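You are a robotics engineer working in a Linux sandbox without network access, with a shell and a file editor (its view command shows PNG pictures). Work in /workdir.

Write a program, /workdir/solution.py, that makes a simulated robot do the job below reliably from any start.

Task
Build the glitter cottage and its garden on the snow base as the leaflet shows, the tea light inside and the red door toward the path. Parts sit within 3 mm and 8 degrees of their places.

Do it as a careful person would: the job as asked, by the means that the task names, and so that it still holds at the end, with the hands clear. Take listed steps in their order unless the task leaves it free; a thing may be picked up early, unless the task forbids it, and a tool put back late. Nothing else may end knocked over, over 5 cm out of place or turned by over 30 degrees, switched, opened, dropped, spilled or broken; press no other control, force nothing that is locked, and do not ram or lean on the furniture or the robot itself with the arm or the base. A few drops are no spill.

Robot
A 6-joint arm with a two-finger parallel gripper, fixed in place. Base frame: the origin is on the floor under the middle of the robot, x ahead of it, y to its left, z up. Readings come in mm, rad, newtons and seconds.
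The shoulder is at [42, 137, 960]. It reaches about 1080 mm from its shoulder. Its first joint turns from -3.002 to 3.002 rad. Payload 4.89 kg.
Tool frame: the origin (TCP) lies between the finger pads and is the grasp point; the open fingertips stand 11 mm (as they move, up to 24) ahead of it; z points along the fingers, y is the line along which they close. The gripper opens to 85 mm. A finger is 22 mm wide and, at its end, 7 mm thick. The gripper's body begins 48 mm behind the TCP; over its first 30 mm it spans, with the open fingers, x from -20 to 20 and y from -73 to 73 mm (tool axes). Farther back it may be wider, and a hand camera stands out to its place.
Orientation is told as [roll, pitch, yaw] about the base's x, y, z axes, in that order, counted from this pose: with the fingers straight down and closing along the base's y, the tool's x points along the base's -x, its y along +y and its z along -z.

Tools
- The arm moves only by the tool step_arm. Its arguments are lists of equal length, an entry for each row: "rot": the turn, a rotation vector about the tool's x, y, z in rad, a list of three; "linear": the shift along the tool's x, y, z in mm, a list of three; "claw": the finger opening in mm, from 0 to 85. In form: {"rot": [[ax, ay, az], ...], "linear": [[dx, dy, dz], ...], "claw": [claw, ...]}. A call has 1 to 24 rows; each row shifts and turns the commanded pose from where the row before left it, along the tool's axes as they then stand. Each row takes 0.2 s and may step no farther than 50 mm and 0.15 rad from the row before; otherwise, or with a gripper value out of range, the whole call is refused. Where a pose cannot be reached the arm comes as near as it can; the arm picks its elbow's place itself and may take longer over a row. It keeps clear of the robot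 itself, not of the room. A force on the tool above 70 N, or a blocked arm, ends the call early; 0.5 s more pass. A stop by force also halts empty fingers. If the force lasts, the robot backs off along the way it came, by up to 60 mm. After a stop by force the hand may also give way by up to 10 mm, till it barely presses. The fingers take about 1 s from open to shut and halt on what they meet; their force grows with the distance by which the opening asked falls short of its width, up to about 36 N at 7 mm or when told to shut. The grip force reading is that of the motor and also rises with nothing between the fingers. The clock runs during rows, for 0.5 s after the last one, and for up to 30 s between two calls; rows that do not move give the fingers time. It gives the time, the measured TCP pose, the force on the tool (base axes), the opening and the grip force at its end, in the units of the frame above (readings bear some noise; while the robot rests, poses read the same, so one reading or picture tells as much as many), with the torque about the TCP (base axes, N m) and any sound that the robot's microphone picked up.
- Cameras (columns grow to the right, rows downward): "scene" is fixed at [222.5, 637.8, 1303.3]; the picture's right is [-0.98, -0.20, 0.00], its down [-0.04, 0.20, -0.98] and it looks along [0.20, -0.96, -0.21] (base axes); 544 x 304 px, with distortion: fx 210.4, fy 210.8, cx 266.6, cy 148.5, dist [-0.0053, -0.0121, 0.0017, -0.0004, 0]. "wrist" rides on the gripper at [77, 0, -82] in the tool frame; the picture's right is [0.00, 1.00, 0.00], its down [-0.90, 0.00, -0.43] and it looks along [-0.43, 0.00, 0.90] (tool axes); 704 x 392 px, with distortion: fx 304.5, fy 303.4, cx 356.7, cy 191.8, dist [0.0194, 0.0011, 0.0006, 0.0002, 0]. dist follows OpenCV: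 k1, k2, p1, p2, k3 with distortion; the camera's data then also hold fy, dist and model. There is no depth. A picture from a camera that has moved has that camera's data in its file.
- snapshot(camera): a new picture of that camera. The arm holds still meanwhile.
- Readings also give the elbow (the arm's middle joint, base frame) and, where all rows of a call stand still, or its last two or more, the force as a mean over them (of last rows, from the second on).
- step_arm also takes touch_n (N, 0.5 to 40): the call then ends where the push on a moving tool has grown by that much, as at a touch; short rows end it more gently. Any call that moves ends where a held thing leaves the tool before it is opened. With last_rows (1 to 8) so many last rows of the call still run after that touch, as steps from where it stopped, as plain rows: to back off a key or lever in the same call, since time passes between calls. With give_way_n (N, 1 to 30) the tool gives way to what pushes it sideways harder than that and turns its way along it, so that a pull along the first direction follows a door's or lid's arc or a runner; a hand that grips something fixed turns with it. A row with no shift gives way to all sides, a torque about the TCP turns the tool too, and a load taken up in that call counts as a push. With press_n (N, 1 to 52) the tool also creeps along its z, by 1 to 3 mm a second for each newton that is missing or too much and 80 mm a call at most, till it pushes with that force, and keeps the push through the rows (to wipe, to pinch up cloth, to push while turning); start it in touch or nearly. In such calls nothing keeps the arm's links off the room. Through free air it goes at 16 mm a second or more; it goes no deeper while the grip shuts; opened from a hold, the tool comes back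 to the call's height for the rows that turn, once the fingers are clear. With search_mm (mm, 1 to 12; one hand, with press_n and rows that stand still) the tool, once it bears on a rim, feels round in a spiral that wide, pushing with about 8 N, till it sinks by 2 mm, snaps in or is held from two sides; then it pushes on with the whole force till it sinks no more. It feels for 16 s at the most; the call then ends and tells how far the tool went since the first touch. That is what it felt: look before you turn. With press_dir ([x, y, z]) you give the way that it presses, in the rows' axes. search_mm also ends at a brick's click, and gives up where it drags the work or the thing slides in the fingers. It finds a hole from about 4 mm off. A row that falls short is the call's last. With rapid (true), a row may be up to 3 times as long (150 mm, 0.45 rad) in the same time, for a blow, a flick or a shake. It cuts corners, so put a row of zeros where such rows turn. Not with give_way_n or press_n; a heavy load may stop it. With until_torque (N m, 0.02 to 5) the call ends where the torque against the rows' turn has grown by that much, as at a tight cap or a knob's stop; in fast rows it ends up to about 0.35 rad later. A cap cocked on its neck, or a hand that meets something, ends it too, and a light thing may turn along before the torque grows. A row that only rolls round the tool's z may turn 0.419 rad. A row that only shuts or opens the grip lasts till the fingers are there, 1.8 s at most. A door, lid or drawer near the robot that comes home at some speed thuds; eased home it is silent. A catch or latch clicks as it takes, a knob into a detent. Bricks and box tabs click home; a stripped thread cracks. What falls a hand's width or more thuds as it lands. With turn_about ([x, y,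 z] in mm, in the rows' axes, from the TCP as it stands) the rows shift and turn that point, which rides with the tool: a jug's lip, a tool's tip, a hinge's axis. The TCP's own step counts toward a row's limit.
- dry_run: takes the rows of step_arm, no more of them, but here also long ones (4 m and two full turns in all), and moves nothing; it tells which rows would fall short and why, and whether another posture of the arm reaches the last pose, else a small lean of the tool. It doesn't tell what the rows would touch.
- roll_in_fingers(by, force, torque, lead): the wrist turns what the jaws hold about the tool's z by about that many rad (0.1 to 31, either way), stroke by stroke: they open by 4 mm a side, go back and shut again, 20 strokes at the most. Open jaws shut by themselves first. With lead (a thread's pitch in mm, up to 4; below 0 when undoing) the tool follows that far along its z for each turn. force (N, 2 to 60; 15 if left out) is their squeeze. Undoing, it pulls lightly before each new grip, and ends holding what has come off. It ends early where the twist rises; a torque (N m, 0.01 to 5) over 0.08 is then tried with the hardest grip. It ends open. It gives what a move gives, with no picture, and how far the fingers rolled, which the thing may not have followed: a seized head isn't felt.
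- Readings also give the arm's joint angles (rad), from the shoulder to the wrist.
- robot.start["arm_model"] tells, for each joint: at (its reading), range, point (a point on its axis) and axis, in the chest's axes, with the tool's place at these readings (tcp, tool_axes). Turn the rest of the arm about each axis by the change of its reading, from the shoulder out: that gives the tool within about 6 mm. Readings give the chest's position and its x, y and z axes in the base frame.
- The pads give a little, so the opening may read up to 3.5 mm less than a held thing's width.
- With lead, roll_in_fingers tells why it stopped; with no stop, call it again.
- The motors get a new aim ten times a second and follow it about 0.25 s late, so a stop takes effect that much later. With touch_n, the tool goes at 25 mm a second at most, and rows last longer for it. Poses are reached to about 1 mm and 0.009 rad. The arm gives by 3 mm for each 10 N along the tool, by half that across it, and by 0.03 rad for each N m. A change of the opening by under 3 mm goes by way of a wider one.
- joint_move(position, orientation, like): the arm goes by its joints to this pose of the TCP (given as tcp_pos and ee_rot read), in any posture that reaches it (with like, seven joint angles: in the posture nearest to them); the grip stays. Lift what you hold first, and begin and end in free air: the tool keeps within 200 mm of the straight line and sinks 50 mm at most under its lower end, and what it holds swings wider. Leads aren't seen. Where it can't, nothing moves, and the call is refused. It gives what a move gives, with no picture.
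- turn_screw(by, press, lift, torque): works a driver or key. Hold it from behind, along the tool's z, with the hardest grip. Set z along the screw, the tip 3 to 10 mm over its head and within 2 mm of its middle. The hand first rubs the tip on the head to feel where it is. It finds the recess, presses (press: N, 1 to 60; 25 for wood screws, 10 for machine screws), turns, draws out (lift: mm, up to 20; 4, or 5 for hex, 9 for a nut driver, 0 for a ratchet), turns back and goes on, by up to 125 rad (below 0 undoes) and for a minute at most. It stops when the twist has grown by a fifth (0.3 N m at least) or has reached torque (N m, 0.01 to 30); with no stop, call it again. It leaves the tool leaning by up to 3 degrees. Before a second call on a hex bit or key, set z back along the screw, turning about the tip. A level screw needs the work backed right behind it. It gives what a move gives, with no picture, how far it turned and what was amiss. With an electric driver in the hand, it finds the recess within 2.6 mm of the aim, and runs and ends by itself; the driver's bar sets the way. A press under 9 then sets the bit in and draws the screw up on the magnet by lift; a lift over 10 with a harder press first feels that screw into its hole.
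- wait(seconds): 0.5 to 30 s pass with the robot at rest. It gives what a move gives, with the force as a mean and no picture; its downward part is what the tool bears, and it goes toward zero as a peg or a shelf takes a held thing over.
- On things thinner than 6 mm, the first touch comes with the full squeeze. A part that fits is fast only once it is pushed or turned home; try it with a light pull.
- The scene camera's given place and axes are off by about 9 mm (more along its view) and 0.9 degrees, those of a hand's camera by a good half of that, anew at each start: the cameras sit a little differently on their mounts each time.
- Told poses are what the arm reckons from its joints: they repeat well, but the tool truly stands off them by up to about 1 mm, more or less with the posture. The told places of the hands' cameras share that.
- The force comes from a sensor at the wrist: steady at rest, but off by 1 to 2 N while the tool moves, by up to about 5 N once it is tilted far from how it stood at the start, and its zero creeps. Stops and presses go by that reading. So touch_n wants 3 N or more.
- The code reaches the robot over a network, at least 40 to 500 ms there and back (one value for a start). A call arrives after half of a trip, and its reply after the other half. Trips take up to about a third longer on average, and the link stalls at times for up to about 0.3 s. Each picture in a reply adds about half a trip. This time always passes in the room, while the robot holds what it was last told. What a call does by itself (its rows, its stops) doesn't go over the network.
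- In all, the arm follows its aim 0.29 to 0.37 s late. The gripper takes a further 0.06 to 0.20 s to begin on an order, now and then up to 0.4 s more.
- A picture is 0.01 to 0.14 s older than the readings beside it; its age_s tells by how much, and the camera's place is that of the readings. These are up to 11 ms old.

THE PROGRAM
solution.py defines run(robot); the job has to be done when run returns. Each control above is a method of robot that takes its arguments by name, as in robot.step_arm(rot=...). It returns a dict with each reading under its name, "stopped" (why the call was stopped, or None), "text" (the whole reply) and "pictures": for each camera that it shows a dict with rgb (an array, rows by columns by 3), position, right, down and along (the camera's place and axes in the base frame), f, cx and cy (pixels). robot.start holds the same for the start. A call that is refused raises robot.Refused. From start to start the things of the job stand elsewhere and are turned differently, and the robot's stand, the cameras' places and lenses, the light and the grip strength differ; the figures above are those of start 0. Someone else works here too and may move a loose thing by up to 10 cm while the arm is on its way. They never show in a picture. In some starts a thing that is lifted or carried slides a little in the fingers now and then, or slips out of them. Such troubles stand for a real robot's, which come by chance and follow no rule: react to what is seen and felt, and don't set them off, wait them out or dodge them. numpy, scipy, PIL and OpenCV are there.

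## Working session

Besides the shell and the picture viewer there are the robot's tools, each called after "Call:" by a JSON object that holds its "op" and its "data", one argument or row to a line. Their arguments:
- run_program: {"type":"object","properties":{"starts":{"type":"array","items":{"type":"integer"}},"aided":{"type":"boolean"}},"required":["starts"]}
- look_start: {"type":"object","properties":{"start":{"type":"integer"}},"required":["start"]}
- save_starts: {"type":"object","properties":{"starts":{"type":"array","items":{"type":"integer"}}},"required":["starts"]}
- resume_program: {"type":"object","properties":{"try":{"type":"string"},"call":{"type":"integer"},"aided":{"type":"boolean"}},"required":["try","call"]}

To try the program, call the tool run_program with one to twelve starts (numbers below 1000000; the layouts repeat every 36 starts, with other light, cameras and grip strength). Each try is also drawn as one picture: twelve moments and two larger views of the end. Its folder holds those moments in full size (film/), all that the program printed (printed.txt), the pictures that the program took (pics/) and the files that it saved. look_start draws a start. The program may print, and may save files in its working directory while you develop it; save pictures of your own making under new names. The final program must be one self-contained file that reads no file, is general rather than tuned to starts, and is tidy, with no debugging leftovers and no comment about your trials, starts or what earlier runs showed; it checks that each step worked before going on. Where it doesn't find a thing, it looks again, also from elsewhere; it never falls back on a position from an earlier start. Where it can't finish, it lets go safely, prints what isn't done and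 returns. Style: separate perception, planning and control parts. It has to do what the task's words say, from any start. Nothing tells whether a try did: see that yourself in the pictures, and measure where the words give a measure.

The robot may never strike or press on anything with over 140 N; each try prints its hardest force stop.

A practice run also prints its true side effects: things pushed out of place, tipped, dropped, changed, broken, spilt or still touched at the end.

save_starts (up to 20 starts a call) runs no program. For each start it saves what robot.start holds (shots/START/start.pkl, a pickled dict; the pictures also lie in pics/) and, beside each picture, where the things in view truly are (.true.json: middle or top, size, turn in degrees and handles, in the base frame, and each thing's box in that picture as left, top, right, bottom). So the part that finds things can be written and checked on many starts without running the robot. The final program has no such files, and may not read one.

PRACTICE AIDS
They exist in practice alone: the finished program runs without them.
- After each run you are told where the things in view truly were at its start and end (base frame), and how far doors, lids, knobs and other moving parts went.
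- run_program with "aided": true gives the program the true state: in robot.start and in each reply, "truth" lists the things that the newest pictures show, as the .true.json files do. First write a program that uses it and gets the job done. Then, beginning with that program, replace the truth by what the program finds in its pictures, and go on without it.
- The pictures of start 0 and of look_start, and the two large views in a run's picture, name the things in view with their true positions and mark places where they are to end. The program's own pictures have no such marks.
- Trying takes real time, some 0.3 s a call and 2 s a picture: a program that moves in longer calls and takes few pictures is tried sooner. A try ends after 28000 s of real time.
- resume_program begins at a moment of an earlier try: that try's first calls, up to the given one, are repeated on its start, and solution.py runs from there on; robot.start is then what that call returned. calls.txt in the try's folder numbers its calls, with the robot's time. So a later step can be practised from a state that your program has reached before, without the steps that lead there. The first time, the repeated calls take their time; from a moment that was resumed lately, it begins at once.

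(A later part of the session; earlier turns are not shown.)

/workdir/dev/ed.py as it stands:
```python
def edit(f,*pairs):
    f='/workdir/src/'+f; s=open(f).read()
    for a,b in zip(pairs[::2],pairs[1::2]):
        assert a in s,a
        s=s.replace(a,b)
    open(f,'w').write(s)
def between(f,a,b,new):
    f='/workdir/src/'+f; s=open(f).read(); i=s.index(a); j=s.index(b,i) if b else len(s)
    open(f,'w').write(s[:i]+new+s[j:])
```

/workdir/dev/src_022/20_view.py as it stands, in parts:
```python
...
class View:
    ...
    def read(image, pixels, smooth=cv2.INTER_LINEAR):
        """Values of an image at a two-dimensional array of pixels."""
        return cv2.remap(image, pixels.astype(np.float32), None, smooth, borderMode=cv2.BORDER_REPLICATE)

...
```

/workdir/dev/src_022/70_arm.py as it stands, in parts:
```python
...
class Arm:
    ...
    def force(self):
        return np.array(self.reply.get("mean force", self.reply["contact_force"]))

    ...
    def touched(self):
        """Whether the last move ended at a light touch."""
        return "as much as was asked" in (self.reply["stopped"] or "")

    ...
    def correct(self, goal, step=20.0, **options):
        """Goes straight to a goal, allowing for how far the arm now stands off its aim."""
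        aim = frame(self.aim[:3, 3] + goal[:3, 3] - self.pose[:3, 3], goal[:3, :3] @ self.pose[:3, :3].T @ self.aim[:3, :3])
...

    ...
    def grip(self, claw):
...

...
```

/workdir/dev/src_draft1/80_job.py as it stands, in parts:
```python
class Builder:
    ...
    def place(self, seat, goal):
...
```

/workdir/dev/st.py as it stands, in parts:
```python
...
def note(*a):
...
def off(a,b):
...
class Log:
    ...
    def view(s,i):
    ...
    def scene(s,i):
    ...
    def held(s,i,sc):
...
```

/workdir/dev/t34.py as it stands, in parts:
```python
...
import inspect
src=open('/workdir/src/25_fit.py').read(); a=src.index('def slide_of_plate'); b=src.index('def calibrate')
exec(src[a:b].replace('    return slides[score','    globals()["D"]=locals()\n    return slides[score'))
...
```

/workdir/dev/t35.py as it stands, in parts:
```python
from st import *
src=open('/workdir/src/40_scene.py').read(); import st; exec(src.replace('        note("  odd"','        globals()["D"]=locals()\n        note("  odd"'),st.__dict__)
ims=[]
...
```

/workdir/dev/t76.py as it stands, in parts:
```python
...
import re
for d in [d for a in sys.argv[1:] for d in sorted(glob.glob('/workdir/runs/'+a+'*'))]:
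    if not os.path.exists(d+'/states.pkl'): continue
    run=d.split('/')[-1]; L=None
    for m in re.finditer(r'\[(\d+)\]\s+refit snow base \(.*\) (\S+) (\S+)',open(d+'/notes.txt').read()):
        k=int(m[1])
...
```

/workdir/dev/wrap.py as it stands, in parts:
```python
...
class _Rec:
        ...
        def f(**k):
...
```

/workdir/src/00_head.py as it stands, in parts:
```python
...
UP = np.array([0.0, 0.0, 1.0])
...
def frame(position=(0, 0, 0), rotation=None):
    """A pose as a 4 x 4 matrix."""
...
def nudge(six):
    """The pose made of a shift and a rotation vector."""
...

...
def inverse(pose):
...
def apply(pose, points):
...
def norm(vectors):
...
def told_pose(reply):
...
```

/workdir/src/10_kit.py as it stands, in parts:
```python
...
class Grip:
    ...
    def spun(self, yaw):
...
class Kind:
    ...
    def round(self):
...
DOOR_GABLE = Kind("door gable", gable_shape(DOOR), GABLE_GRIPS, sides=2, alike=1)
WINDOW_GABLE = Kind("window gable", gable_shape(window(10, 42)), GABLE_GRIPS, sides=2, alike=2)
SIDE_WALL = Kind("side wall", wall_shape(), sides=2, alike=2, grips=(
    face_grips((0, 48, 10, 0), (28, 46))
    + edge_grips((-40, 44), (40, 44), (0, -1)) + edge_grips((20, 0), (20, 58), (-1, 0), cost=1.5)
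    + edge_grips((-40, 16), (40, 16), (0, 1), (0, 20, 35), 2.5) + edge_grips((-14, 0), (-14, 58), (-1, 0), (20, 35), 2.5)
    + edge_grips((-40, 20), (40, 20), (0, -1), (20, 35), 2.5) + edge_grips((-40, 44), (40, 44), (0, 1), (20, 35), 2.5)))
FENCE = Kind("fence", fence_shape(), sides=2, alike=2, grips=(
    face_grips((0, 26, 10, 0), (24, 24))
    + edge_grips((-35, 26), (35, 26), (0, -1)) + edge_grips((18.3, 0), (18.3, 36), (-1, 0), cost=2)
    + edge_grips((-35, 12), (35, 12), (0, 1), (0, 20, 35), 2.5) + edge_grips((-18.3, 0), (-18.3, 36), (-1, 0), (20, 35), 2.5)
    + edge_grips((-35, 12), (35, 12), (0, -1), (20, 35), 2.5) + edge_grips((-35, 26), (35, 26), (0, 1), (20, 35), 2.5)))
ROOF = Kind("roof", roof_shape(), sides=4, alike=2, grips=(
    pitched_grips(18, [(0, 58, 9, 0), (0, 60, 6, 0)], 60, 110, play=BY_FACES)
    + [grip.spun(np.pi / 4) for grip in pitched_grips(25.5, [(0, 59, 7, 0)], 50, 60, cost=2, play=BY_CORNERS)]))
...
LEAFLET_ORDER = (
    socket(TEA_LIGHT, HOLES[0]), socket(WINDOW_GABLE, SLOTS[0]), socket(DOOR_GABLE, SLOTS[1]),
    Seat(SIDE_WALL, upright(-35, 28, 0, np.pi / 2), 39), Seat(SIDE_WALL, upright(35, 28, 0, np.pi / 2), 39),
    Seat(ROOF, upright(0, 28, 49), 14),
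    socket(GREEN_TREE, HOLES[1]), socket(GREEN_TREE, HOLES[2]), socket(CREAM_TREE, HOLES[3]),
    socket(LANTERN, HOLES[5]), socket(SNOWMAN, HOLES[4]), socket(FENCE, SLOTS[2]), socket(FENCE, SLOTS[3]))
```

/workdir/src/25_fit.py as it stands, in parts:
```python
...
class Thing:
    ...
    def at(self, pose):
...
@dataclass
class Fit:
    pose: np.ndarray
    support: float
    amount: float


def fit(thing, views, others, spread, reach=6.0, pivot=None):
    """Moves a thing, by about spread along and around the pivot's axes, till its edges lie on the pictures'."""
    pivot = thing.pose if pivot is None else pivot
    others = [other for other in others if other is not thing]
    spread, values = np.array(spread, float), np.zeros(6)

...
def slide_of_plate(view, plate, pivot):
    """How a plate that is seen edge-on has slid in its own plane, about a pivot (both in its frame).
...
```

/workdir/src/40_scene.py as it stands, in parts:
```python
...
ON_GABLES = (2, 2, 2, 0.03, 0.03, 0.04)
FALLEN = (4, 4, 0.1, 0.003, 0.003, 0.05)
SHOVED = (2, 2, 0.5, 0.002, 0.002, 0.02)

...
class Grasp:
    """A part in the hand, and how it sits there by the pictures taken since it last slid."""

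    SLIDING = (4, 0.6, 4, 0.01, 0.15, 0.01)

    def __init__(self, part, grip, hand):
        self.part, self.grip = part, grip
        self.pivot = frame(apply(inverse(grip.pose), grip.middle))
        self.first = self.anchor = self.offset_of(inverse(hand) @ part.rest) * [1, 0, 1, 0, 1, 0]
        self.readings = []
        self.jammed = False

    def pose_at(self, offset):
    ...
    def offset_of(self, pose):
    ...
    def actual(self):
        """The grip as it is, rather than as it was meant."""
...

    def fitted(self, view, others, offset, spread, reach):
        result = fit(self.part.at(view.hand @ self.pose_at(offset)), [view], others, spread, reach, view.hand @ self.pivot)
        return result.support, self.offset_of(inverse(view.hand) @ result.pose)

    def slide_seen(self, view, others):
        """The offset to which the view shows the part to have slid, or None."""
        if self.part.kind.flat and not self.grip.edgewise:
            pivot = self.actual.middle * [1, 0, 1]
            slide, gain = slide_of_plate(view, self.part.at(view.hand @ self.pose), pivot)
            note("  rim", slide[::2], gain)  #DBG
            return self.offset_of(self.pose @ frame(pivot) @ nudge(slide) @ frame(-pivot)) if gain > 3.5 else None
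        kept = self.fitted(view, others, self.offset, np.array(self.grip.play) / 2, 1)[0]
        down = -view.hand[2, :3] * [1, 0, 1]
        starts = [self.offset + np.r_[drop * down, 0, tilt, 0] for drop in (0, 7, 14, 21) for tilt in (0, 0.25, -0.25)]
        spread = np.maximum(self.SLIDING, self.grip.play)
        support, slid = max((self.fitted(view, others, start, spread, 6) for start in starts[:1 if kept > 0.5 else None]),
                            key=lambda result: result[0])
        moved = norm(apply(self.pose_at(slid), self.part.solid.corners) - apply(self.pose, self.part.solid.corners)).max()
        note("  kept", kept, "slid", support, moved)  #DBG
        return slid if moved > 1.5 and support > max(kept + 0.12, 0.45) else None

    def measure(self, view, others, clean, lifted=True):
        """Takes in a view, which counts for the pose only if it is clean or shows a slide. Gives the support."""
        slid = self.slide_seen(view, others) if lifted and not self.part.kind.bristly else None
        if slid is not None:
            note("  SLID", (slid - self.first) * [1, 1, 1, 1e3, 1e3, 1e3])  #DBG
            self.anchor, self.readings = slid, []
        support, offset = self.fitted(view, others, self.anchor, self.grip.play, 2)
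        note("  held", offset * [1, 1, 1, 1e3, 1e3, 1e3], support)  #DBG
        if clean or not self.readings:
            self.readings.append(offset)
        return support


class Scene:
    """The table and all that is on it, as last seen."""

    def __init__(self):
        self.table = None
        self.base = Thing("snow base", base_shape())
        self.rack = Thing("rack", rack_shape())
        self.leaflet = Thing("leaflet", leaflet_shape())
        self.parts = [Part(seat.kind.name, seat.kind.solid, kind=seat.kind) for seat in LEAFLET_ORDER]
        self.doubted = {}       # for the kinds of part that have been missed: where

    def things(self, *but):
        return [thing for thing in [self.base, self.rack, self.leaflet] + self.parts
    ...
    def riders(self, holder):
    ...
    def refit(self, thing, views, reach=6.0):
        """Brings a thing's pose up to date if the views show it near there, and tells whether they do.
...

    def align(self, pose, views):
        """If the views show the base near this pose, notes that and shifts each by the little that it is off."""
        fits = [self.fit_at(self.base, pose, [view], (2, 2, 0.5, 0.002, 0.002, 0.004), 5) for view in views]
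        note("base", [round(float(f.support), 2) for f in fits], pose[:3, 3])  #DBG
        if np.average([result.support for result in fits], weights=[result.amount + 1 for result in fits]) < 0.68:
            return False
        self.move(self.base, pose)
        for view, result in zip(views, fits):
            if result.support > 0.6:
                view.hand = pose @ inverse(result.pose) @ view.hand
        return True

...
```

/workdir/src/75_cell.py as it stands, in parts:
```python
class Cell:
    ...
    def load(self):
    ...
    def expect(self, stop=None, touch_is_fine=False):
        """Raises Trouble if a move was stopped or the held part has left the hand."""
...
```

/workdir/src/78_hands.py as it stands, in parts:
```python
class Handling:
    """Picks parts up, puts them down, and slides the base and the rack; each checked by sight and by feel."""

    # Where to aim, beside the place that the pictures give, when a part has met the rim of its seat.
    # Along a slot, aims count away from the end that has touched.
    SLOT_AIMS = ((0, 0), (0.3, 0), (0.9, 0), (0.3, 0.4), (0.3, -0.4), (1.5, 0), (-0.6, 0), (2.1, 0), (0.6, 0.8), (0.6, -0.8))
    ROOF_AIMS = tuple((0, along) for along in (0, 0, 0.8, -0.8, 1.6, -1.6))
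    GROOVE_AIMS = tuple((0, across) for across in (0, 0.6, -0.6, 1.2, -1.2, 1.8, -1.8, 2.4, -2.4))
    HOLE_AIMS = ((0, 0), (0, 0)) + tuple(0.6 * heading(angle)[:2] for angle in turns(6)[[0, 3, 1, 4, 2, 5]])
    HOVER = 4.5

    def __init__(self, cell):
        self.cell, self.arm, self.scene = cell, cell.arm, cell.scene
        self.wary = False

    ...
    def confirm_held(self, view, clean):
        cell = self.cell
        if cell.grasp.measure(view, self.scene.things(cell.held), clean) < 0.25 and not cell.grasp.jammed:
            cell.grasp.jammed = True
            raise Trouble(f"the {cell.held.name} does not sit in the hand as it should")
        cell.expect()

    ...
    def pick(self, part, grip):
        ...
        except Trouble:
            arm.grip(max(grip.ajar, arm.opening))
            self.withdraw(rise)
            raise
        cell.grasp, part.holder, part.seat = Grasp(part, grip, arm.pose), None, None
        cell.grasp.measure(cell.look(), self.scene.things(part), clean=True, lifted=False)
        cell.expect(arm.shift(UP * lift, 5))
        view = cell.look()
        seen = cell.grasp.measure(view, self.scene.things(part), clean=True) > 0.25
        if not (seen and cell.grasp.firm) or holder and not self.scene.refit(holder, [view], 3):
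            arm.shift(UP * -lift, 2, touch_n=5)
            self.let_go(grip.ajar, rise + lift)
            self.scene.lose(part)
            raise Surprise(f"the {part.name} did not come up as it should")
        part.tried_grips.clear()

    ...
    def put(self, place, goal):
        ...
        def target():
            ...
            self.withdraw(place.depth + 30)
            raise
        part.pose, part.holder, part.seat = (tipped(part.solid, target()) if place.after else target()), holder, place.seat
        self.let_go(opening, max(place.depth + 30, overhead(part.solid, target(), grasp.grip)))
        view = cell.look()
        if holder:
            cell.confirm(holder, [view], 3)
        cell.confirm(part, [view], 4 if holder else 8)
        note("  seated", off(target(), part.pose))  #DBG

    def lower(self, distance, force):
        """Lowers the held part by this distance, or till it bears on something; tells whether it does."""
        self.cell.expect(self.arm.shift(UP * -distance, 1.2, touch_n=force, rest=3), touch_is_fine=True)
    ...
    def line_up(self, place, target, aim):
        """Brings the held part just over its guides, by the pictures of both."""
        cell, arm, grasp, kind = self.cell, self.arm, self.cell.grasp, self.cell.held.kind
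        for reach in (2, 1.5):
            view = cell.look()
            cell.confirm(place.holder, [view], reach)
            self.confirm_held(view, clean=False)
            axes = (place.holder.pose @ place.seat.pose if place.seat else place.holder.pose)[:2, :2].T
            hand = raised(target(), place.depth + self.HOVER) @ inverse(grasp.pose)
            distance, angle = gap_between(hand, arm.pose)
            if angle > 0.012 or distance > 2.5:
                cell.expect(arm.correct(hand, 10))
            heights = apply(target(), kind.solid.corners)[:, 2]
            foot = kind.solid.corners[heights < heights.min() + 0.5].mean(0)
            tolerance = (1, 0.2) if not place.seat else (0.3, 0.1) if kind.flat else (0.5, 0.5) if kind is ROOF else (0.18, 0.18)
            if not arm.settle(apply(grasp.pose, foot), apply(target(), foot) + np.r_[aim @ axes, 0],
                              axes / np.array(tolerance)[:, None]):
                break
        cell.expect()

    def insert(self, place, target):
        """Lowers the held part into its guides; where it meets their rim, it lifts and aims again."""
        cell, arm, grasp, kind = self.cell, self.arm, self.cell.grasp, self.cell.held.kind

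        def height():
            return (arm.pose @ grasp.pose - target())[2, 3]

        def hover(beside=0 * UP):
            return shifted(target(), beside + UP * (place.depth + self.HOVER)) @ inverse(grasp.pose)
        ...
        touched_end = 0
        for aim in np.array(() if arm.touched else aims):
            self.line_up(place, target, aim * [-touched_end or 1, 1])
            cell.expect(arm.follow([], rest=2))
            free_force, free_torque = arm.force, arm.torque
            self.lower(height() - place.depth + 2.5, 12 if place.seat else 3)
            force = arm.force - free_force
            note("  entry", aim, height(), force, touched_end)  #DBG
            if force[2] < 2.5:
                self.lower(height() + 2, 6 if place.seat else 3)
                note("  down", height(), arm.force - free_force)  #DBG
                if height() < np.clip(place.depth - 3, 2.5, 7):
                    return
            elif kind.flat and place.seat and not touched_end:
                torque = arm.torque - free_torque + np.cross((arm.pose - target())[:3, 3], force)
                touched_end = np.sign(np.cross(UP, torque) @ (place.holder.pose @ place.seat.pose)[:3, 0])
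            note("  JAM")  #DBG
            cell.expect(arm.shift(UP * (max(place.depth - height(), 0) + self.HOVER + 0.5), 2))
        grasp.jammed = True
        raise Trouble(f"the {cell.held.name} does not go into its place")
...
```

View /workdir/view/a.png

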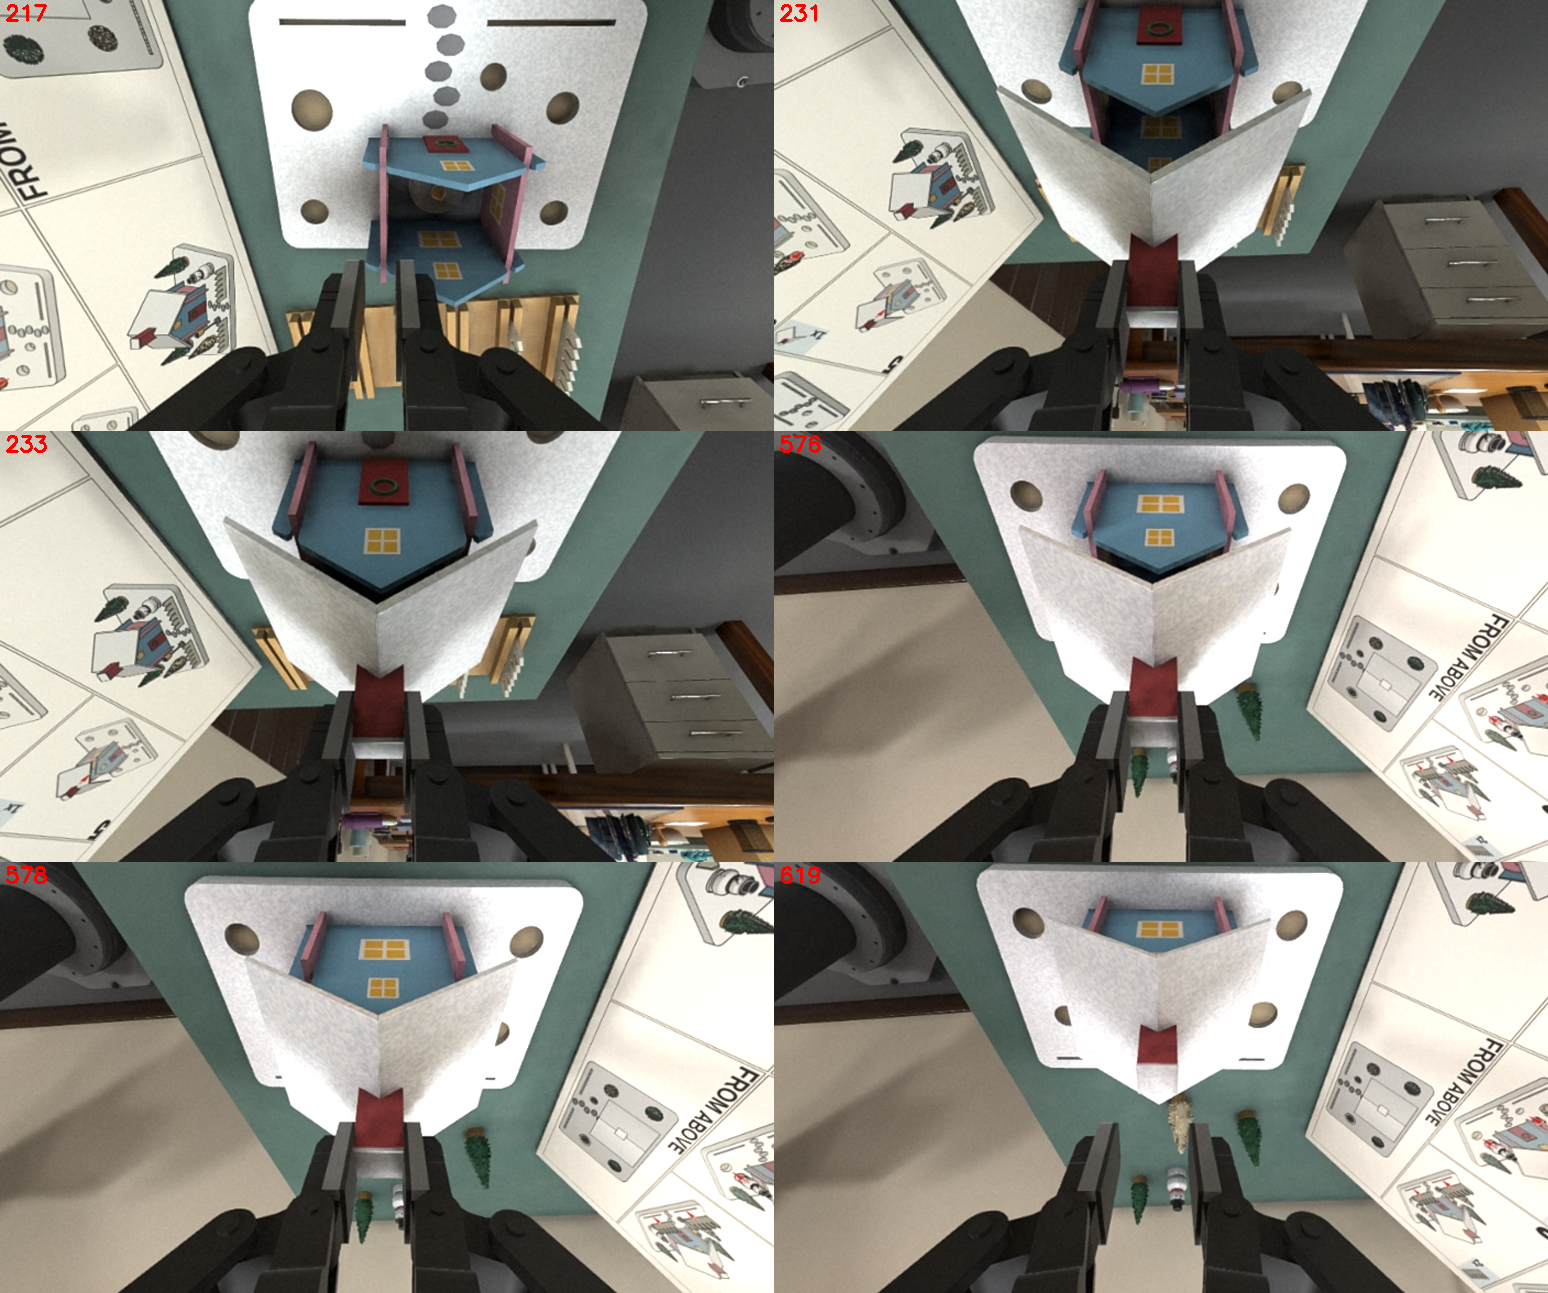

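```bash
cd /workdir/dev; export OMP_NUM_THREADS=1; cat > t78.py <<'E'
from st import *
import re
for d in [d for a in sys.argv[1:] for d in sorted(glob.glob('/workdir/runs/'+a+'*'))]:
    run=d.split('/')[-1]; T=open(d+'/notes.txt').read(); k=int(re.search(r'\[(\d+)\] == roof',T)[1]); k2=int(re.search(r'\[(\d+)\] == green',T)[1]); L=Log(run); out=[]
    ks=[k]+[i for i in sorted(L.S) if k<i<k2 and L.S[i]['by'][-1] in('put','line_up') and L.S[i]['grasp']][:3]
    for i in ks:
        v=L.view(i); sc=L.scene(i); h=L.held(i,sc)
        if h: h[0].pose=v.hand@h[2]
        sc.refit(sc.base,[v],3); row=[]
        for p in sorted([p for p in sc.parts if 'gable' in p.name],key=lambda p:p.name):
            pose=sc.base.pose@p.seat.pose
            if (pose[:3,0]@p.pose[:3,0])<0: pose=spun(pose,np.pi)
            r=fit(p.at(pose),[v],sc.things(p),(0.4,0.2,0.3,0.03,0.003,0.005),3,pose@frame((0,0,5)))
            a=apply(inverse(sc.base.pose)@r.pose,[0,0,100])-apply(p.seat.pose,[0,0,100]); row.append('%5.2f(%3.0f)'%(a[1],r.support*r.amount))
        out.append(' '.join(row))
    print(run,' | '.join(out),'jams',len(re.findall('JAM',T[T.index('== roof'):T.index('== green')])),flush=True)
E
timeout 500 python t78.py 028 026_start111 025_start101 025_start105 027_start11[2-6]; ls ../runs/019_start35 | head; grep -n 'fallen roof' ../runs/0[12]*/notes.txt | awk '$NF>0.8' | sed 's/  */ /g' | head
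```

```text
028_start120 -2.49( 85) -2.92( 51) | -2.44( 79)  0.00(  0) | -2.49( 48) -0.00(  0) | -2.53( 45)  0.00(  0) jams 35
028_start121 -0.02( 53) -0.18( 86) | -0.05(  4) -0.12( 18) |  0.00(  0) -0.54(  5) |  0.00(  0) -0.81(  3) jams 0
028_start122 -0.25( 84) -0.38( 56) | -0.46( 13)  2.00( 14) |  1.53(  2)  0.61(  6) |  1.65(  2) -0.46(  4) jams 0
028_start123 -0.27( 83) -0.20( 39) | -0.47(  8)  0.56(  9) | -1.50(  6)  0.14(  4) jams 0
028_start124  1.99(100)  1.40( 67) |  1.40(  9)  1.15( 13) |  1.63( 20)  1.23( 18) jams 0
028_start126 -0.10( 85) -0.36( 48) |  0.00(  0) -0.16( 26) | -0.00(  0) -0.19( 10) |  0.00(  0) -0.19( 11) jams 0
028_start127  0.10( 45)  0.18( 86) | -0.59( 28) -0.52( 22) | -0.47( 23) -0.07(  7) | -0.48( 22)  0.33(  8) jams 0
028_start128 -3.34( 99) -3.12( 52) | -0.00(  0) -0.00(  0) |  0.00(  0)  0.00(  0) |  0.00(  0)  0.00(  0) jams 5
026_start111 -3.11( 77) -2.87( 45) | -3.45( 17) -0.00(  0) | -0.00(  0) -0.00(  0) |  0.00(  0)  0.00(  0) jams 3
025_start101  0.31( 82)  0.19( 46) |  0.70( 27)  0.51( 31) |  0.40( 22)  0.44( 25) jams 0
025_start105  0.08( 89)  0.19( 53) |  0.07( 54)  0.00(  0) |  0.11( 25)  0.00(  0) jams 0
027_start112 -0.38( 89) -0.05( 54) |  0.00(  0)  0.04( 24) |  0.00(  0)  0.19( 15) |  0.00(  0)  0.17( 15) jams 0
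027_start113  0.02( 81)  0.21( 47) |  0.34( 19) -0.05( 16) |  0.27( 12) -0.23( 12) |  0.24( 10) -0.31( 12) jams 0
027_start114 -0.01( 96) -0.24( 62) |  0.06( 24)  0.00(  0) | -0.03( 13)  0.00(  0) jams 0
027_start115 -0.24( 79) -0.40( 47) | -0.23( 19) -0.00(  0) | -0.63(  5)  0.00(  0) jams 0
027_start116 -0.24( 84) -0.63( 47) | -0.25( 14) -1.77( 10) | -0.33(  2) -0.28(  4) | -0.54(  3) -0.24(  4) jams 0
calls.txt
film
film.png
log.pkl
notes.txt
pics
printed.txt
solution.py
states.pkl
../runs/021_start1/notes.txt:246:[266] fallen roof [ 462.89 -849.42 784.59] 0.10 1.32
../runs/021_start10/notes.txt:247:[283] fallen roof [ 362.41 -662.52 791.92] 6.87 1.13
../runs/021_start10/notes.txt:272:[304] fallen roof [ 362.5 -662.76 791.78] 6.89 1.15
../runs/021_start19/notes.txt:232:[212] fallen roof [961.05 -39.4 790.61] 7.28 1.40
../runs/028_start120/notes.txt:271:[296] fallen roof [ 977.83 -239.29 784.75] 0.16 1.61
../runs/028_start127/notes.txt:192:[205] fallen roof [ 986. -221.79 784.13] 0.43 1.61
```

```bash
cd /workdir/dev; export OMP_NUM_THREADS=1; cat > t79.py <<'E'
from st import *
import re
run=sys.argv[1]; L=Log(run)
for i in sorted(L.S):
    if not int(sys.argv[2])<=i<=int(sys.argv[3]): continue
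    v=L.view(i); sc=L.scene(i); h=L.held(i,sc)
    if h: h[0].pose=v.hand@h[2]
    if not sc.refit(sc.base,[v],3): continue
    row=[]; tot=0
    for p in sorted([p for p in sc.parts if p.kind.flat and p.seat and p.kind is not FENCE],key=lambda p:p.name):
        pose=sc.base.pose@p.seat.pose
        if (pose[:3,0]@p.pose[:3,0])<0: pose=spun(pose,np.pi)
        g='gable' in p.name
        r=fit(p.at(pose),[v],sc.things(p),(0.4,0.2,0.3,0.03,0.003,0.005) if g else (2,.5,.5,.02,.01,.01),3,pose@frame((0,0,5)))
        q=[0,0,100] if g else [0,0,26]
        a=apply(inverse(sc.base.pose)@r.pose,q)-apply(p.seat.pose,q); row.append('%s %5.2f(%3.0f)'%(p.name[0],a[1],r.support*r.amount)); tot=max(tot,r.support*r.amount*g)
    if tot>35: print(i,L.S[i]['by'][-1],*row,flush=True)
E
timeout 280 python t79.py 028_start120 130 620 | awk 'NR<14 || NR%4==0'; timeout 200 python t79.py 028_start128 115 236; timeout 100 python t79.py 028_start124 135 226
```

```text
137 put d -0.39( 81) w -0.07(101)
169 put d -0.33( 96) w  0.09( 65)
171 line_up d -0.23(107) w  0.14( 60)
176 line_up d -0.12(115) w  0.17( 61)
183 put d -0.25( 95) s  0.16( 62) w  0.16( 71)
196 put d -0.43( 81) s  0.02( 74) w -0.19( 44)
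198 line_up d -0.49( 98) s  0.09( 76) w -0.15( 36)
203 line_up d -0.69( 96) s -0.30( 79) w  0.58( 38)
217 put d -2.49( 85) s -0.48( 69) s -0.79( 75) w -2.92( 51)
231 put d -2.44( 79) s -0.24( 35) s -0.38( 39) w  0.00(  0)
233 line_up d -2.49( 48) s -0.51( 41) s -0.69( 41) w -0.00(  0)
237 line_up d -2.53( 45) s -0.74( 36) s -0.81( 39) w  0.00(  0)
241 line_up d -2.67( 47) s -0.88( 41) s -0.86( 40) w  0.00(  0)
250 line_up d -2.96( 45) s -0.92( 42) s -0.97( 41) w  0.00(  0)
263 line_up d -4.43( 44) s -1.01( 39) s -0.79( 36) w  0.00(  0)
576 put d -0.00(  0) s -0.89( 26) s -1.01( 28) w -3.78( 47)
120 put d  0.11( 87) w -0.02(120)
131 put d -0.04( 95) w -0.08( 59)
133 line_up d -0.32(109) w  0.06( 61)
138 line_up d -1.19(109) w -0.93( 58)
149 put d -0.45( 53) s  0.54( 47) w  2.78( 72)
163 put d -0.55( 54) s  0.47( 69) w  2.79( 39)
165 line_up d -0.37( 51) s  0.44( 77) w  2.69( 30)
169 line_up d -0.35( 54) s  0.70( 75) w  3.03( 30)
181 put d -3.34( 99) s -0.68( 64) s -0.75( 74) w -3.12( 52)
137 put d -0.60( 94) w -4.43(114)
163 put d -0.41( 67) w -1.32( 51)
165 line_up d -0.03( 66) w -1.46( 60)
172 put d -0.08( 78) s  0.27( 72) w  0.05(100)
187 put d -0.22(107) s  0.13( 73) w -0.04( 69)
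189 line_up d -0.27(107) s  0.16( 75) w  0.18( 50)
197 line_up d  0.67( 65) s  0.61( 69) w  0.65( 42)
206 put d  1.99(100) s  0.41( 66) s  0.57( 67) w  1.40( 67)
```

```bash
cd /workdir/dev; export OMP_NUM_THREADS=1; grep -A32 '== roof' ../runs/028_start124/notes.txt | sed 's/  */ /g' | cut -c1-120; cat > t80.py <<'E'
from st import *
import re
for d in [d for a in sys.argv[1:] for d in sorted(glob.glob('/workdir/runs/'+a+'*'))]:
    run=d.split('/')[-1]; T=open(d+'/notes.txt').read(); k2=int(re.search(r'\[(\d+)\] == green',T)[1]); L=Log(run)
    ks=[i for i in sorted(L.S) if i<=k2]; kl=ks[-2]; sc=L.scene(kl); h=L.held(kl,sc); B=inverse(sc.base.pose); out=[]
    for i in range(kl,k2):
        n,_,r=L.R.log[i]
        if n=='step_arm':
            P=B@told_pose(r)@h[2]; out.append('(%.1f %.1f %.1f|%.0f)'%(*(P[:3,3]-[0,28,49]),r.get('mean force',r['contact_force'])[2]))
    last=sorted(L.S)[-3:]; vs=[L.view(i) for i in last]; s2=L.scene(last[-1]); s2.refit(s2.base,vs); s2.align(s2.base.pose,vs); roof=[p for p in s2.parts if p.kind is ROOF][0]
    r=fit(roof,vs,s2.things(),ON_GABLES,4); c=apply(inverse(s2.base.pose)@r.pose,ROOF.solid.centre)-ROOF.solid.centre-[0,28,49]
    s1=L.scene(ks[-1]); v=L.view(ks[-1]); s1.refit(s1.base,[v],3); roof=[p for p in s1.parts if p.kind is ROOF][0]; s1.refit(roof,[v],4);c1=apply(inverse(s1.base.pose),roof.centre)-ROOF.solid.centre-[0,28,49]
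    print(run[4:],'p%2.0f'%np.degrees(np.arccos(min(1,-h[1].pose[2,2]))),'fwd %2.0f'%((B@L.S[kl]['hand'])[1,0]*-1),*out[-4:-1],'after',c1.round(1),'end',c.round(1),flush=True)
E
timeout 500 python t80.py 028_start12[0-68] 025_start10[15] 027_start11[3-7]
```

```text
[206] == roof 414.20
[206] plan roof 3.65 40.00 18 seat
[208] refit roof (-0.25 -0.45 0.44 | 1 1 -1) 0.99 135.66
[208] odd 0.00
[209] settled 0 [-0.14 0.4 ]
[211] refit roof (0.50 -0.13 -0.06 | -1 2 -0) 0.91 305.46
[212] gripped 18.00 23.60 [ 1.8 0.39 -0.84] (-0.22 0.38 0.14 | 1 -0 -5)
[213] held [ 0.14 0.38 -0.15 -0.41 -3.06 3.75] 0.93
[215] kept 0.94 slid 0.95 0.12
[215] held [ 0.19 0.38 -0.18 -1.26 -3.81 2.95] 0.95
[218] refit snow base (0.31 0.78 0.13 | -0 -0 -3) 0.93 44.79
[218] kept 0.95 slid 0.94 0.47
[218] held [ 0.26 0.25 -0.15 -0.05 -7.38 2. ] 0.95
[218] odd 0.00
[220] refit snow base (-0.25 -0.38 -0.38 | -1 -1 1) 1.00 75.59
[220] kept 0.94 slid 0.94 0.21
[220] held [ 0.22 0.25 -0.16 -0.75 -3.52 2.08] 0.94
[220] settled 0 [0.15 0.47]
[222] entry [0. 0.] 11.38 [ 0.25 -0.13 0.12] 0
[223] down 0.15 [ 0.16 -0.48 3.82]
[226] refit snow base (-0.02 -0.18 -0.11 | -0 1 0) 1.00 95.87
[226] refit roof (-0.53 -1.90 -0.06 | -0 5 -9) 0.98 136.84
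[226] seated (-0.53 -1.90 -0.06 | -0 5 -9)
[226] == green tree 450.00
[226] plan green tree 1.47 10.00 25 seat
[229] refit green tree (-0.49 0.29 0.09 | 1 1 0) 0.77 63.10
[229] odd 0.00
[230] settled 0 [ 0.06 -0.34]
[232] refit green tree (0.12 0.18 -0.38 | 3 1 0) 0.69 156.97
[233] gripped 26.00 28.40 [ 0.78 0.62 -0.35] (-0.36 -0.09 -1.31 | 1 2 3)
[234] held [ 0.24 0.25 1.64 -7.17 -7.51 -0.69] 0.73
[236] held [ 0.23 0.22 1.66 -5.4 -5.69 -0.56] 0.74
[239] refit snow base (-0.04 0.17 0.19 | 1 -2 0) 0.98 287.70
start120 p20 fwd -1 (-0.1 -1.4 11.5|-1) (0.2 -1.0 -0.1|2) (0.0 -1.0 -0.1|-1) after [ 0.1 -1.4  0.6] end [0.2 1.1 1.7]
start121 p20 fwd -1 (-0.7 0.5 11.5|1) (-0.5 0.4 0.2|5) (-0.9 1.0 -0.8|2) after [-0.   1.1 -0.3] end [-0.1  1.3  0.1]
start122 p30 fwd  1 (-0.1 -0.3 11.7|-0) (0.3 0.5 0.2|3) (0.2 0.3 -2.2|1) after [-0.   0.4 -0.4] end [ 0.3  0.4 -0.1]
start123 p10 fwd  0 (-0.2 -0.1 11.6|0) (0.0 -0.5 -0.2|4) (0.1 -0.2 -2.3|2) after [ 0.2 -0.4 -0.3] end [ 0.1 -0.2 -0. ]
start124 p40 fwd -0 (-0.6 0.2 11.0|-1) (0.1 0.2 -0.3|3) (-0.4 -0.1 -1.8|1) after [ 0.4  1.9 -0.1] end [0.1 2.1 0. ]
start126 p10 fwd -1 (-0.5 -0.1 11.8|-0) (-0.5 -0.0 0.1|3) (-0.5 0.1 0.0|0) after [-0.2 -1.3 -0.6] end [-0.4 -0.2  0.2]
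start128 p 0 fwd  1 (0.4 -1.7 11.5|0) (0.4 -1.3 -0.4|3) (0.3 -1.4 -1.5|1) after [ 0.3 -1.7  0.1] end [ 0.4 -1.5  0.1]
start101 p30 fwd -0 (-0.2 0.8 11.6|-1) (0.1 0.2 -0.2|3) (0.1 -0.1 -2.0|0) after [ 0.1 -2.3 -0.1] end [ 0.3 -1.   0.1]
start105 p20 fwd  1 (-0.4 -0.9 11.6|-1) (-0.4 -1.1 0.2|2) (-0.3 -1.0 -0.6|-0) after [-0.1 -1.5 -0.1] end [-0.2 -1.1  0.1]
start113 p20 fwd -0 (0.1 -0.2 12.0|1) (0.0 -0.6 0.0|4) (-0.2 -0.4 -1.8|1) after [-0.8 -0.6  0.5] end [-0.2 -0.1  0. ]
start114 p10 fwd  1 (0.1 -0.0 11.8|-0) (0.0 -0.7 0.0|5) (-0.1 -0.8 0.0|0) after [-0.  -0.6 -0.1] end [ 0.2 -1.  -0.1]
start115 p10 fwd  1 (-0.6 0.2 11.6|1) (-0.3 0.7 -0.2|4) (-0.3 0.5 -0.1|1) after [-0.3  0.1 -0.1] end [-0.3 -0.1  0.1]
start116 p30 fwd  1 (0.3 -0.0 12.0|-0) (-0.1 0.1 0.5|3) (-0.1 -0.0 0.5|-0) after [ 0.   0.3 -0.1] end [-0.2  0.1  0.1]
start117 p40 fwd  1 (-0.2 0.3 11.5|-1) (-0.3 1.3 0.1|3) (-0.3 1.2 0.2|-1) after [-0.4  0.7 -0.1] end [-0.1  0.7 -0.1]
```

```bash
cd /workdir/dev; export OMP_NUM_THREADS=1; cat > t81.py <<'E'
from st import *
import re
rows=[]
for d in [d for a in sys.argv[2:] for d in sorted(glob.glob('/workdir/runs/'+a+'*'))]:
    if not os.path.exists(d+'/states.pkl'): continue
    run=d.split('/')[-1]; L=Log(run); slid={int(m[1]):m[2] for m in re.finditer(r'\[(\d+)\]\s+SLID (.*)',open(d+'/notes.txt').read())}; n=0; bad=False
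    for k in sorted(L.S):
        g=L.S[k]['grasp']
        if not g: n=0; continue
        kind=LEAFLET_ORDER[g['part']].kind
        if kind.bristly or kind.flat and not g['grip'].get('edgewise') or L.S[k]['by'][-1]=='survey': continue
        n+=1
        if n==1 or n>7 and k not in slid: continue
        v=L.view(k); sc=L.scene(k); part,grip,pose=L.held(k,sc); G=Grasp(part,grip,v.hand); G.first=G.anchor=G.offset_of(pose); oth=sc.things(part)
        def F(o,sp,reach): return fit(part.at(v.hand@G.pose_at(o)),[v],oth,sp,reach,v.hand@G.pivot)
        kept=F(G.offset,np.array(grip.play)/2,1); down=-v.hand[2,:3]*[1,0,1]
        fs=[F(G.offset+np.r_[dr*down,0,0,0],np.maximum((3,.6,3,.01,.03,.01),grip.play),5) for dr in (0,6)]
        rows.append((run,k,part.name,kept.support,kept.amount,[(f.support,f.amount,norm(apply(f.pose,part.solid.corners)-apply(v.hand@pose,part.solid.corners)).max(),G.offset_of(inverse(v.hand)@f.pose)-G.offset) for f in fs],k in slid))
    pickle.dump(rows,open(sys.argv[1],'wb'))
E
(timeout 570 python t81.py r0.pkl 028 027 > x0.log 2>&1 &  timeout 570 python t81.py r1.pkl 026 025 020_start51 020_start44 019_start0 021 > x1.log 2>&1; wait); cat x0.log x1.log; cat > t82.py <<'E'
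import pickle,numpy as np
np.set_printoptions(precision=1,suppress=True)
R=pickle.load(open('r0.pkl','rb'))+pickle.load(open('r1.pkl','rb')); print(len(R))
for run,k,name,s,a,fs,was in R:
    f=max(fs,key=lambda f:f[1]*(f[0]-.4)); gain=f[1]*(f[0]-.4)-a*(s-.4)
    if was or f[2]>1.5 and (gain>4 and f[0]>s+.06): print(run,k,name[:7],'kept %.2f %3.0f slid %.2f %3.0f mv %.1f gain %.0f'%(s,a,*f[:3],gain),f[3][[0,2,4]]*[1,1,1e3],'WAS'*was)
E
python t82.py
```

```text
639
028_start120 271 roof kept 0.42 169 slid 0.90 168 mv 4.4 gain 80 [  0.7   2.  -32. ] WAS
028_start120 400 roof kept 0.37 165 slid 0.78 167 mv 2.8 gain 68 [1.  2.4 1.8] WAS
028_start120 576 roof kept 0.08 166 slid 0.79 172 mv 6.9 gain 119 [ 2.3  6.2 -4.5] WAS
028_start121 336 lantern kept 0.66  14 slid 0.81  14 mv 1.5 gain 2 [ 0.7 -0.7 11.8] WAS
028_start127 347 lantern kept 0.38  18 slid 0.39  17 mv 0.9 gain 0 [ 0.5 -0.7 -7.2] WAS
028_start127 363 lantern kept 0.30  33 slid 0.36  39 mv 7.1 gain 2 [ 3.5 -4.3 42.1] WAS
028_start127 384 lantern kept 0.44  15 slid 0.57  15 mv 3.0 gain 2 [ 1.5 -1.8 13.7] WAS
028_start127 389 lantern kept 0.21  27 slid 0.41  34 mv 3.3 gain 6 [ -1.9  -1.8 -11.3] WAS
027_start115 185 roof kept 0.38 163 slid 0.89 172 mv 4.9 gain 87 [ 0.9  4.8 -0.1] WAS
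027_start118 475 snowman kept 0.23  89 slid 0.69  90 mv 2.5 gain 41 [-0.2  2.1 -3.4] WAS
026_start103 394 snowman kept 0.28  92 slid 0.87  85 mv 2.4 gain 51 [ 2.4 -0.  -0.1] WAS
025_start102 214 roof kept 0.22 154 slid 0.78 156 mv 4.0 gain 86 [ 0.1  4.  -0.5] WAS
020_start51 374 snowman kept 0.24 103 slid 0.84  97 mv 3.1 gain 59 [3.1 0.3 0.9] WAS
020_start44 230 roof kept 0.77 186 slid 0.94 186 mv 1.9 gain 31 [ 1.  -1.4  2. ] WAS
019_start0 271 roof kept 0.18 164 slid 0.89 178 mv 8.2 gain 124 [  4.6   5.3 -16.8] WAS
```

```bash
cd /workdir/dev; export OMP_NUM_THREADS=1; cat > e.py <<'E'
from ed import *
edit('25_fit.py','''class Fit:
    pose: np.ndarray
    support: float
    amount: float
''','''class Fit:
    """A fitted pose, the share of the expected edges that the pictures show there, and the amount of those expected."""
    pose: np.ndarray
    support: float
    amount: float

    @property
    def proof(self):
        """The amount of edges found, beyond what chance gives."""
        return (self.support - 0.4) * self.amount
''')
between('40_scene.py','''    def fitted(self, view''','''class Scene''','''    def fitted(self, view, others, offset, spread, reach):
        """Fits the part from this offset; the fit's pose is in the tool frame."""
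        result = fit(self.part.at(view.hand @ self.pose_at(offset)), [view], others, spread, reach, view.hand @ self.pivot)
        return replace(result, pose=inverse(view.hand) @ result.pose)

    def slide_seen(self, view, others):
        """The pose to which the view shows the part to have slid, or None."""
        if self.part.kind.flat and not self.grip.edgewise:
            pivot = self.actual.middle * [1, 0, 1]
            slide, gain = slide_of_plate(view, self.part.at(view.hand @ self.pose), pivot)
            note("  rim", slide[::2], gain)  #DBG
            return self.pose @ frame(pivot) @ nudge(slide) @ frame(-pivot) if gain > 3.5 else None
        kept = self.fitted(view, others, self.offset, np.array(self.grip.play) / 2, 1)
        down, spread = np.r_[-view.hand[2, :3] * [1, 0, 1], 0, 0, 0], np.maximum(self.SLIDING, self.grip.play)
        slid = max((self.fitted(view, others, self.offset + drop * down, spread, 5)
                    for drop in ((0,) if kept.support > 0.6 else (0, 6, 12))), key=lambda result: result.proof)
        moved = norm(apply(slid.pose, self.part.solid.corners) - apply(self.pose, self.part.solid.corners)).max()
        note("  kept", kept.support, kept.amount, "slid", slid.support, slid.proof - kept.proof, moved)  #DBG
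        return slid.pose if moved > 1.5 and slid.proof > max(kept.proof, 0) + 10 and slid.support > kept.support + 0.12 else None

    def measure(self, view, others, clean, lifted=True):
        """Takes in a view, which counts for the pose only if it is clean or shows a slide.

        Tells whether the part is in the hand as it is thought to be, as far as the view shows.
        """
        slid = self.slide_seen(view, others) if lifted and not self.part.kind.bristly else None
        if slid is not None:
            self.anchor, self.readings = self.offset_of(slid), []
            note("  SLID", (self.anchor - self.first) * [1, 1, 1, 1e3, 1e3, 1e3])  #DBG
        result = self.fitted(view, others, self.anchor, self.grip.play, 2)
        note("  held", self.offset_of(result.pose) * [1, 1, 1, 1e3, 1e3, 1e3], result.support, result.amount)  #DBG
        if clean or not self.readings:
            self.readings.append(self.offset_of(result.pose))
        return result.support > 0.25 or result.amount < 20


''')
edit('40_scene.py','SLIDING = (4, 0.6, 4, 0.01, 0.15, 0.01)','SLIDING = (3, 0.6, 3, 0.01, 0.03, 0.01)',
'''SHOVED = ''','''IN_SLOT = (0.4, 0.2, 0.3, 0.03, 0.003, 0.005)
SHOVED = ''',
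'''        self.doubted = {}       # for the kinds of part that have been missed: where
''','''        self.doubted = {}       # for the kinds of part that have been missed: where
        self.sway = 0.0         # how far the gables' tips lean along the ridge
''',
'''    def align(self, pose, views):''','''    def measure_sway(self, view):
        """Notes how far the gables lean in their slots, if the view shows enough of them."""
        gables = [part for part in self.riders(self.base) if part.kind in (DOOR_GABLE, WINDOW_GABLE)]
        fits = [fit(gable, [view], self.things(), IN_SLOT, 4) for gable in gables]
        sways = [(apply(inverse(self.base.pose) @ result.pose, UP * gable.solid.high[2]) - gable.seat.pose[:3, 3])[1]
                 for gable, result in zip(gables, fits)]
        weights = [max(result.proof, 0) for result in fits]
        note("  sway", np.array(sways), np.array(weights))  #DBG
        if sum(weights) > 20:
            self.sway = np.average(sways, weights=weights)

    def align(self, pose, views):''')
edit('78_hands.py','''        if cell.grasp.measure(view, self.scene.things(cell.held), clean) < 0.25 and not cell.grasp.jammed:''',
'''        if not cell.grasp.measure(view, self.scene.things(cell.held), clean) and not cell.grasp.jammed:''',
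'''self.scene.things(part), clean=True) > 0.25''','''self.scene.things(part), clean=True)''',
'''for along in (0, 0, 0.8, -0.8, 1.6, -1.6))''','''for along in (0, 0, 1.6, -1.6, 3.2, -3.2))''',
'''    # Along a slot, aims count away from the end that has touched.
''','''    # Along a slot, aims count away from the end that has touched; the roof's count from the gables' tips.
''',
'''        note("  seated", off(target(), part.pose))  #DBG
''','''        note("  seated", off(target(), part.pose))  #DBG
        if place.seat and part.kind is SIDE_WALL:
            self.scene.measure_sway(view)
''',
'''            self.confirm_held(view, clean=False)
''','''            self.confirm_held(view, clean=False)
            if kind is ROOF:
                self.scene.measure_sway(view)
            beside = aim + [0, self.scene.sway * (kind is ROOF)]
''','''np.r_[aim @ axes, 0]''','''np.r_[beside @ axes, 0]''',
'''            if force[2] < 2.5:
''','''            if force[2] < 2.5:
                if kind is ROOF:
                    self.square_gables(target())
''',
'''    def insert(self, place, target):''','''    def square_gables(self, goal):
        """Moves the roof to and fro by the play of its ribs, which stand the gables upright, and then to the middle."""
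        for along in (2, -2, 0):
            hand = goal @ frame((0, along, 8)) @ inverse(self.cell.grasp.pose)
            self.cell.expect(self.arm.correct(hand, 2, touch_n=5, rest=2), touch_is_fine=True)
            note("  square", (inverse(goal) @ self.arm.pose @ self.cell.grasp.pose)[:3, 3], self.arm.force)  #DBG

    def insert(self, place, target):''')
E
python e.py; grep -n "fitted\|\.measure(" ../src/*.py | grep -v 40_scene; sed -n '/def line_up/,/def square/p' ../src/78_hands.py; cat ../runs/028*/notes.txt | grep '  held' | wc -l; cat > t83.py <<'E'
from st import *
import re,st
st.ECHO=True
for run in sys.argv[1:]:
    T=open(f'/workdir/runs/{run}/notes.txt').read(); k=int(re.search(r'\[(\d+)\] == roof',T)[1]); L=Log(run); print(run)
    for i in [k]+[i for i in sorted(L.S) if k<i and L.S[i]['by'][-1]=='line_up'][:2]:
        v=L.view(i); sc=L.scene(i); h=L.held(i,sc)
        if h: h[0].pose=v.hand@h[2]
        sc.refit(sc.base,[v],3); sc.measure_sway(v)
E
timeout 300 python t83.py 028_start120 028_start128 028_start124 028_start122 026_start111 025_start105 027_start116 | grep -v refit | tr '\n' ' ' | sed 's/ 02/\n02/g; s/  */ /g'
```

```text
../src/25_fit.py:150:    """A fitted pose, the share of the expected edges that the pictures show there, and the amount of those expected."""
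../src/37_hunt.py:125:        """A pose fitted to the pictures' edges, and how well it then goes with edges and colours."""
../src/78_hands.py:26:        if not cell.grasp.measure(view, self.scene.things(cell.held), clean) and not cell.grasp.jammed:
../src/78_hands.py:87:        cell.grasp.measure(cell.look(), self.scene.things(part), clean=True, lifted=False)
../src/78_hands.py:90:        seen = cell.grasp.measure(view, self.scene.things(part), clean=True)
    def line_up(self, place, target, aim):
        """Brings the held part just over its guides, by the pictures of both."""
        cell, arm, grasp, kind = self.cell, self.arm, self.cell.grasp, self.cell.held.kind
        for reach in (2, 1.5):
            view = cell.look()
            cell.confirm(place.holder, [view], reach)
            self.confirm_held(view, clean=False)
            if kind is ROOF:
                self.scene.measure_sway(view)
            beside = aim + [0, self.scene.sway * (kind is ROOF)]
            axes = (place.holder.pose @ place.seat.pose if place.seat else place.holder.pose)[:2, :2].T
            hand = raised(target(), place.depth + self.HOVER) @ inverse(grasp.pose)
            distance, angle = gap_between(hand, arm.pose)
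            if angle > 0.012 or distance > 2.5:
                cell.expect(arm.correct(hand, 10))
            heights = apply(target(), kind.solid.corners)[:, 2]
            foot = kind.solid.corners[heights < heights.min() + 0.5].mean(0)
            tolerance = (1, 0.2) if not place.seat else (0.3, 0.1) if kind.flat else (0.5, 0.5) if kind is ROOF else (0.18, 0.18)
            if not arm.settle(apply(grasp.pose, foot), apply(target(), foot) + np.r_[beside @ axes, 0],
                              axes / np.array(tolerance)[:, None]):
                break
        cell.expect()

    def square_gables(self, goal):
618
028_start120 sway [-3.09 -2.78] [27.69 48.41] sway [-0.28 -2.87] [-0. 24.12] sway [-0.28 -2.95] [-0. 22.96]
028_start128 sway [-3.56 -3.32] [26.61 54.28] sway [-0.2 0.13] [-0. -0.] sway [-0.2 0.13] [-0. -0.]
028_start124 sway [1.23 1.99] [33.91 55.95] sway [1.01 1.61] [ 8.55 11.36] sway [-1.95 -0.63] [ 0. -0.]
028_start122 sway [-0.32 -0.12] [31.63 48.11] sway [ 2.52 -1.71] [1.57 0. ] sway [ 2.61 -4.23] [0.82 0. ]
026_start111 sway [-2.94 -3.27] [22.44 42.74] sway [-0.04 -3.04] [-0. 0.] sway [-0.04 -3.04] [-0. 0.]
025_start105 sway [3.78 0. ] [18.14 49.77] sway [-0.91 -0.13] [-0. 14.92] sway [-1.16 -3.49] [ 1.4 -0. ]
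027_start116 sway [-0.61 -0.16] [26.38 46.42] sway [-0.62 -0.06] [1.43 0. ] sway [-0.42 -0.37] [1.45 1.35] 
```

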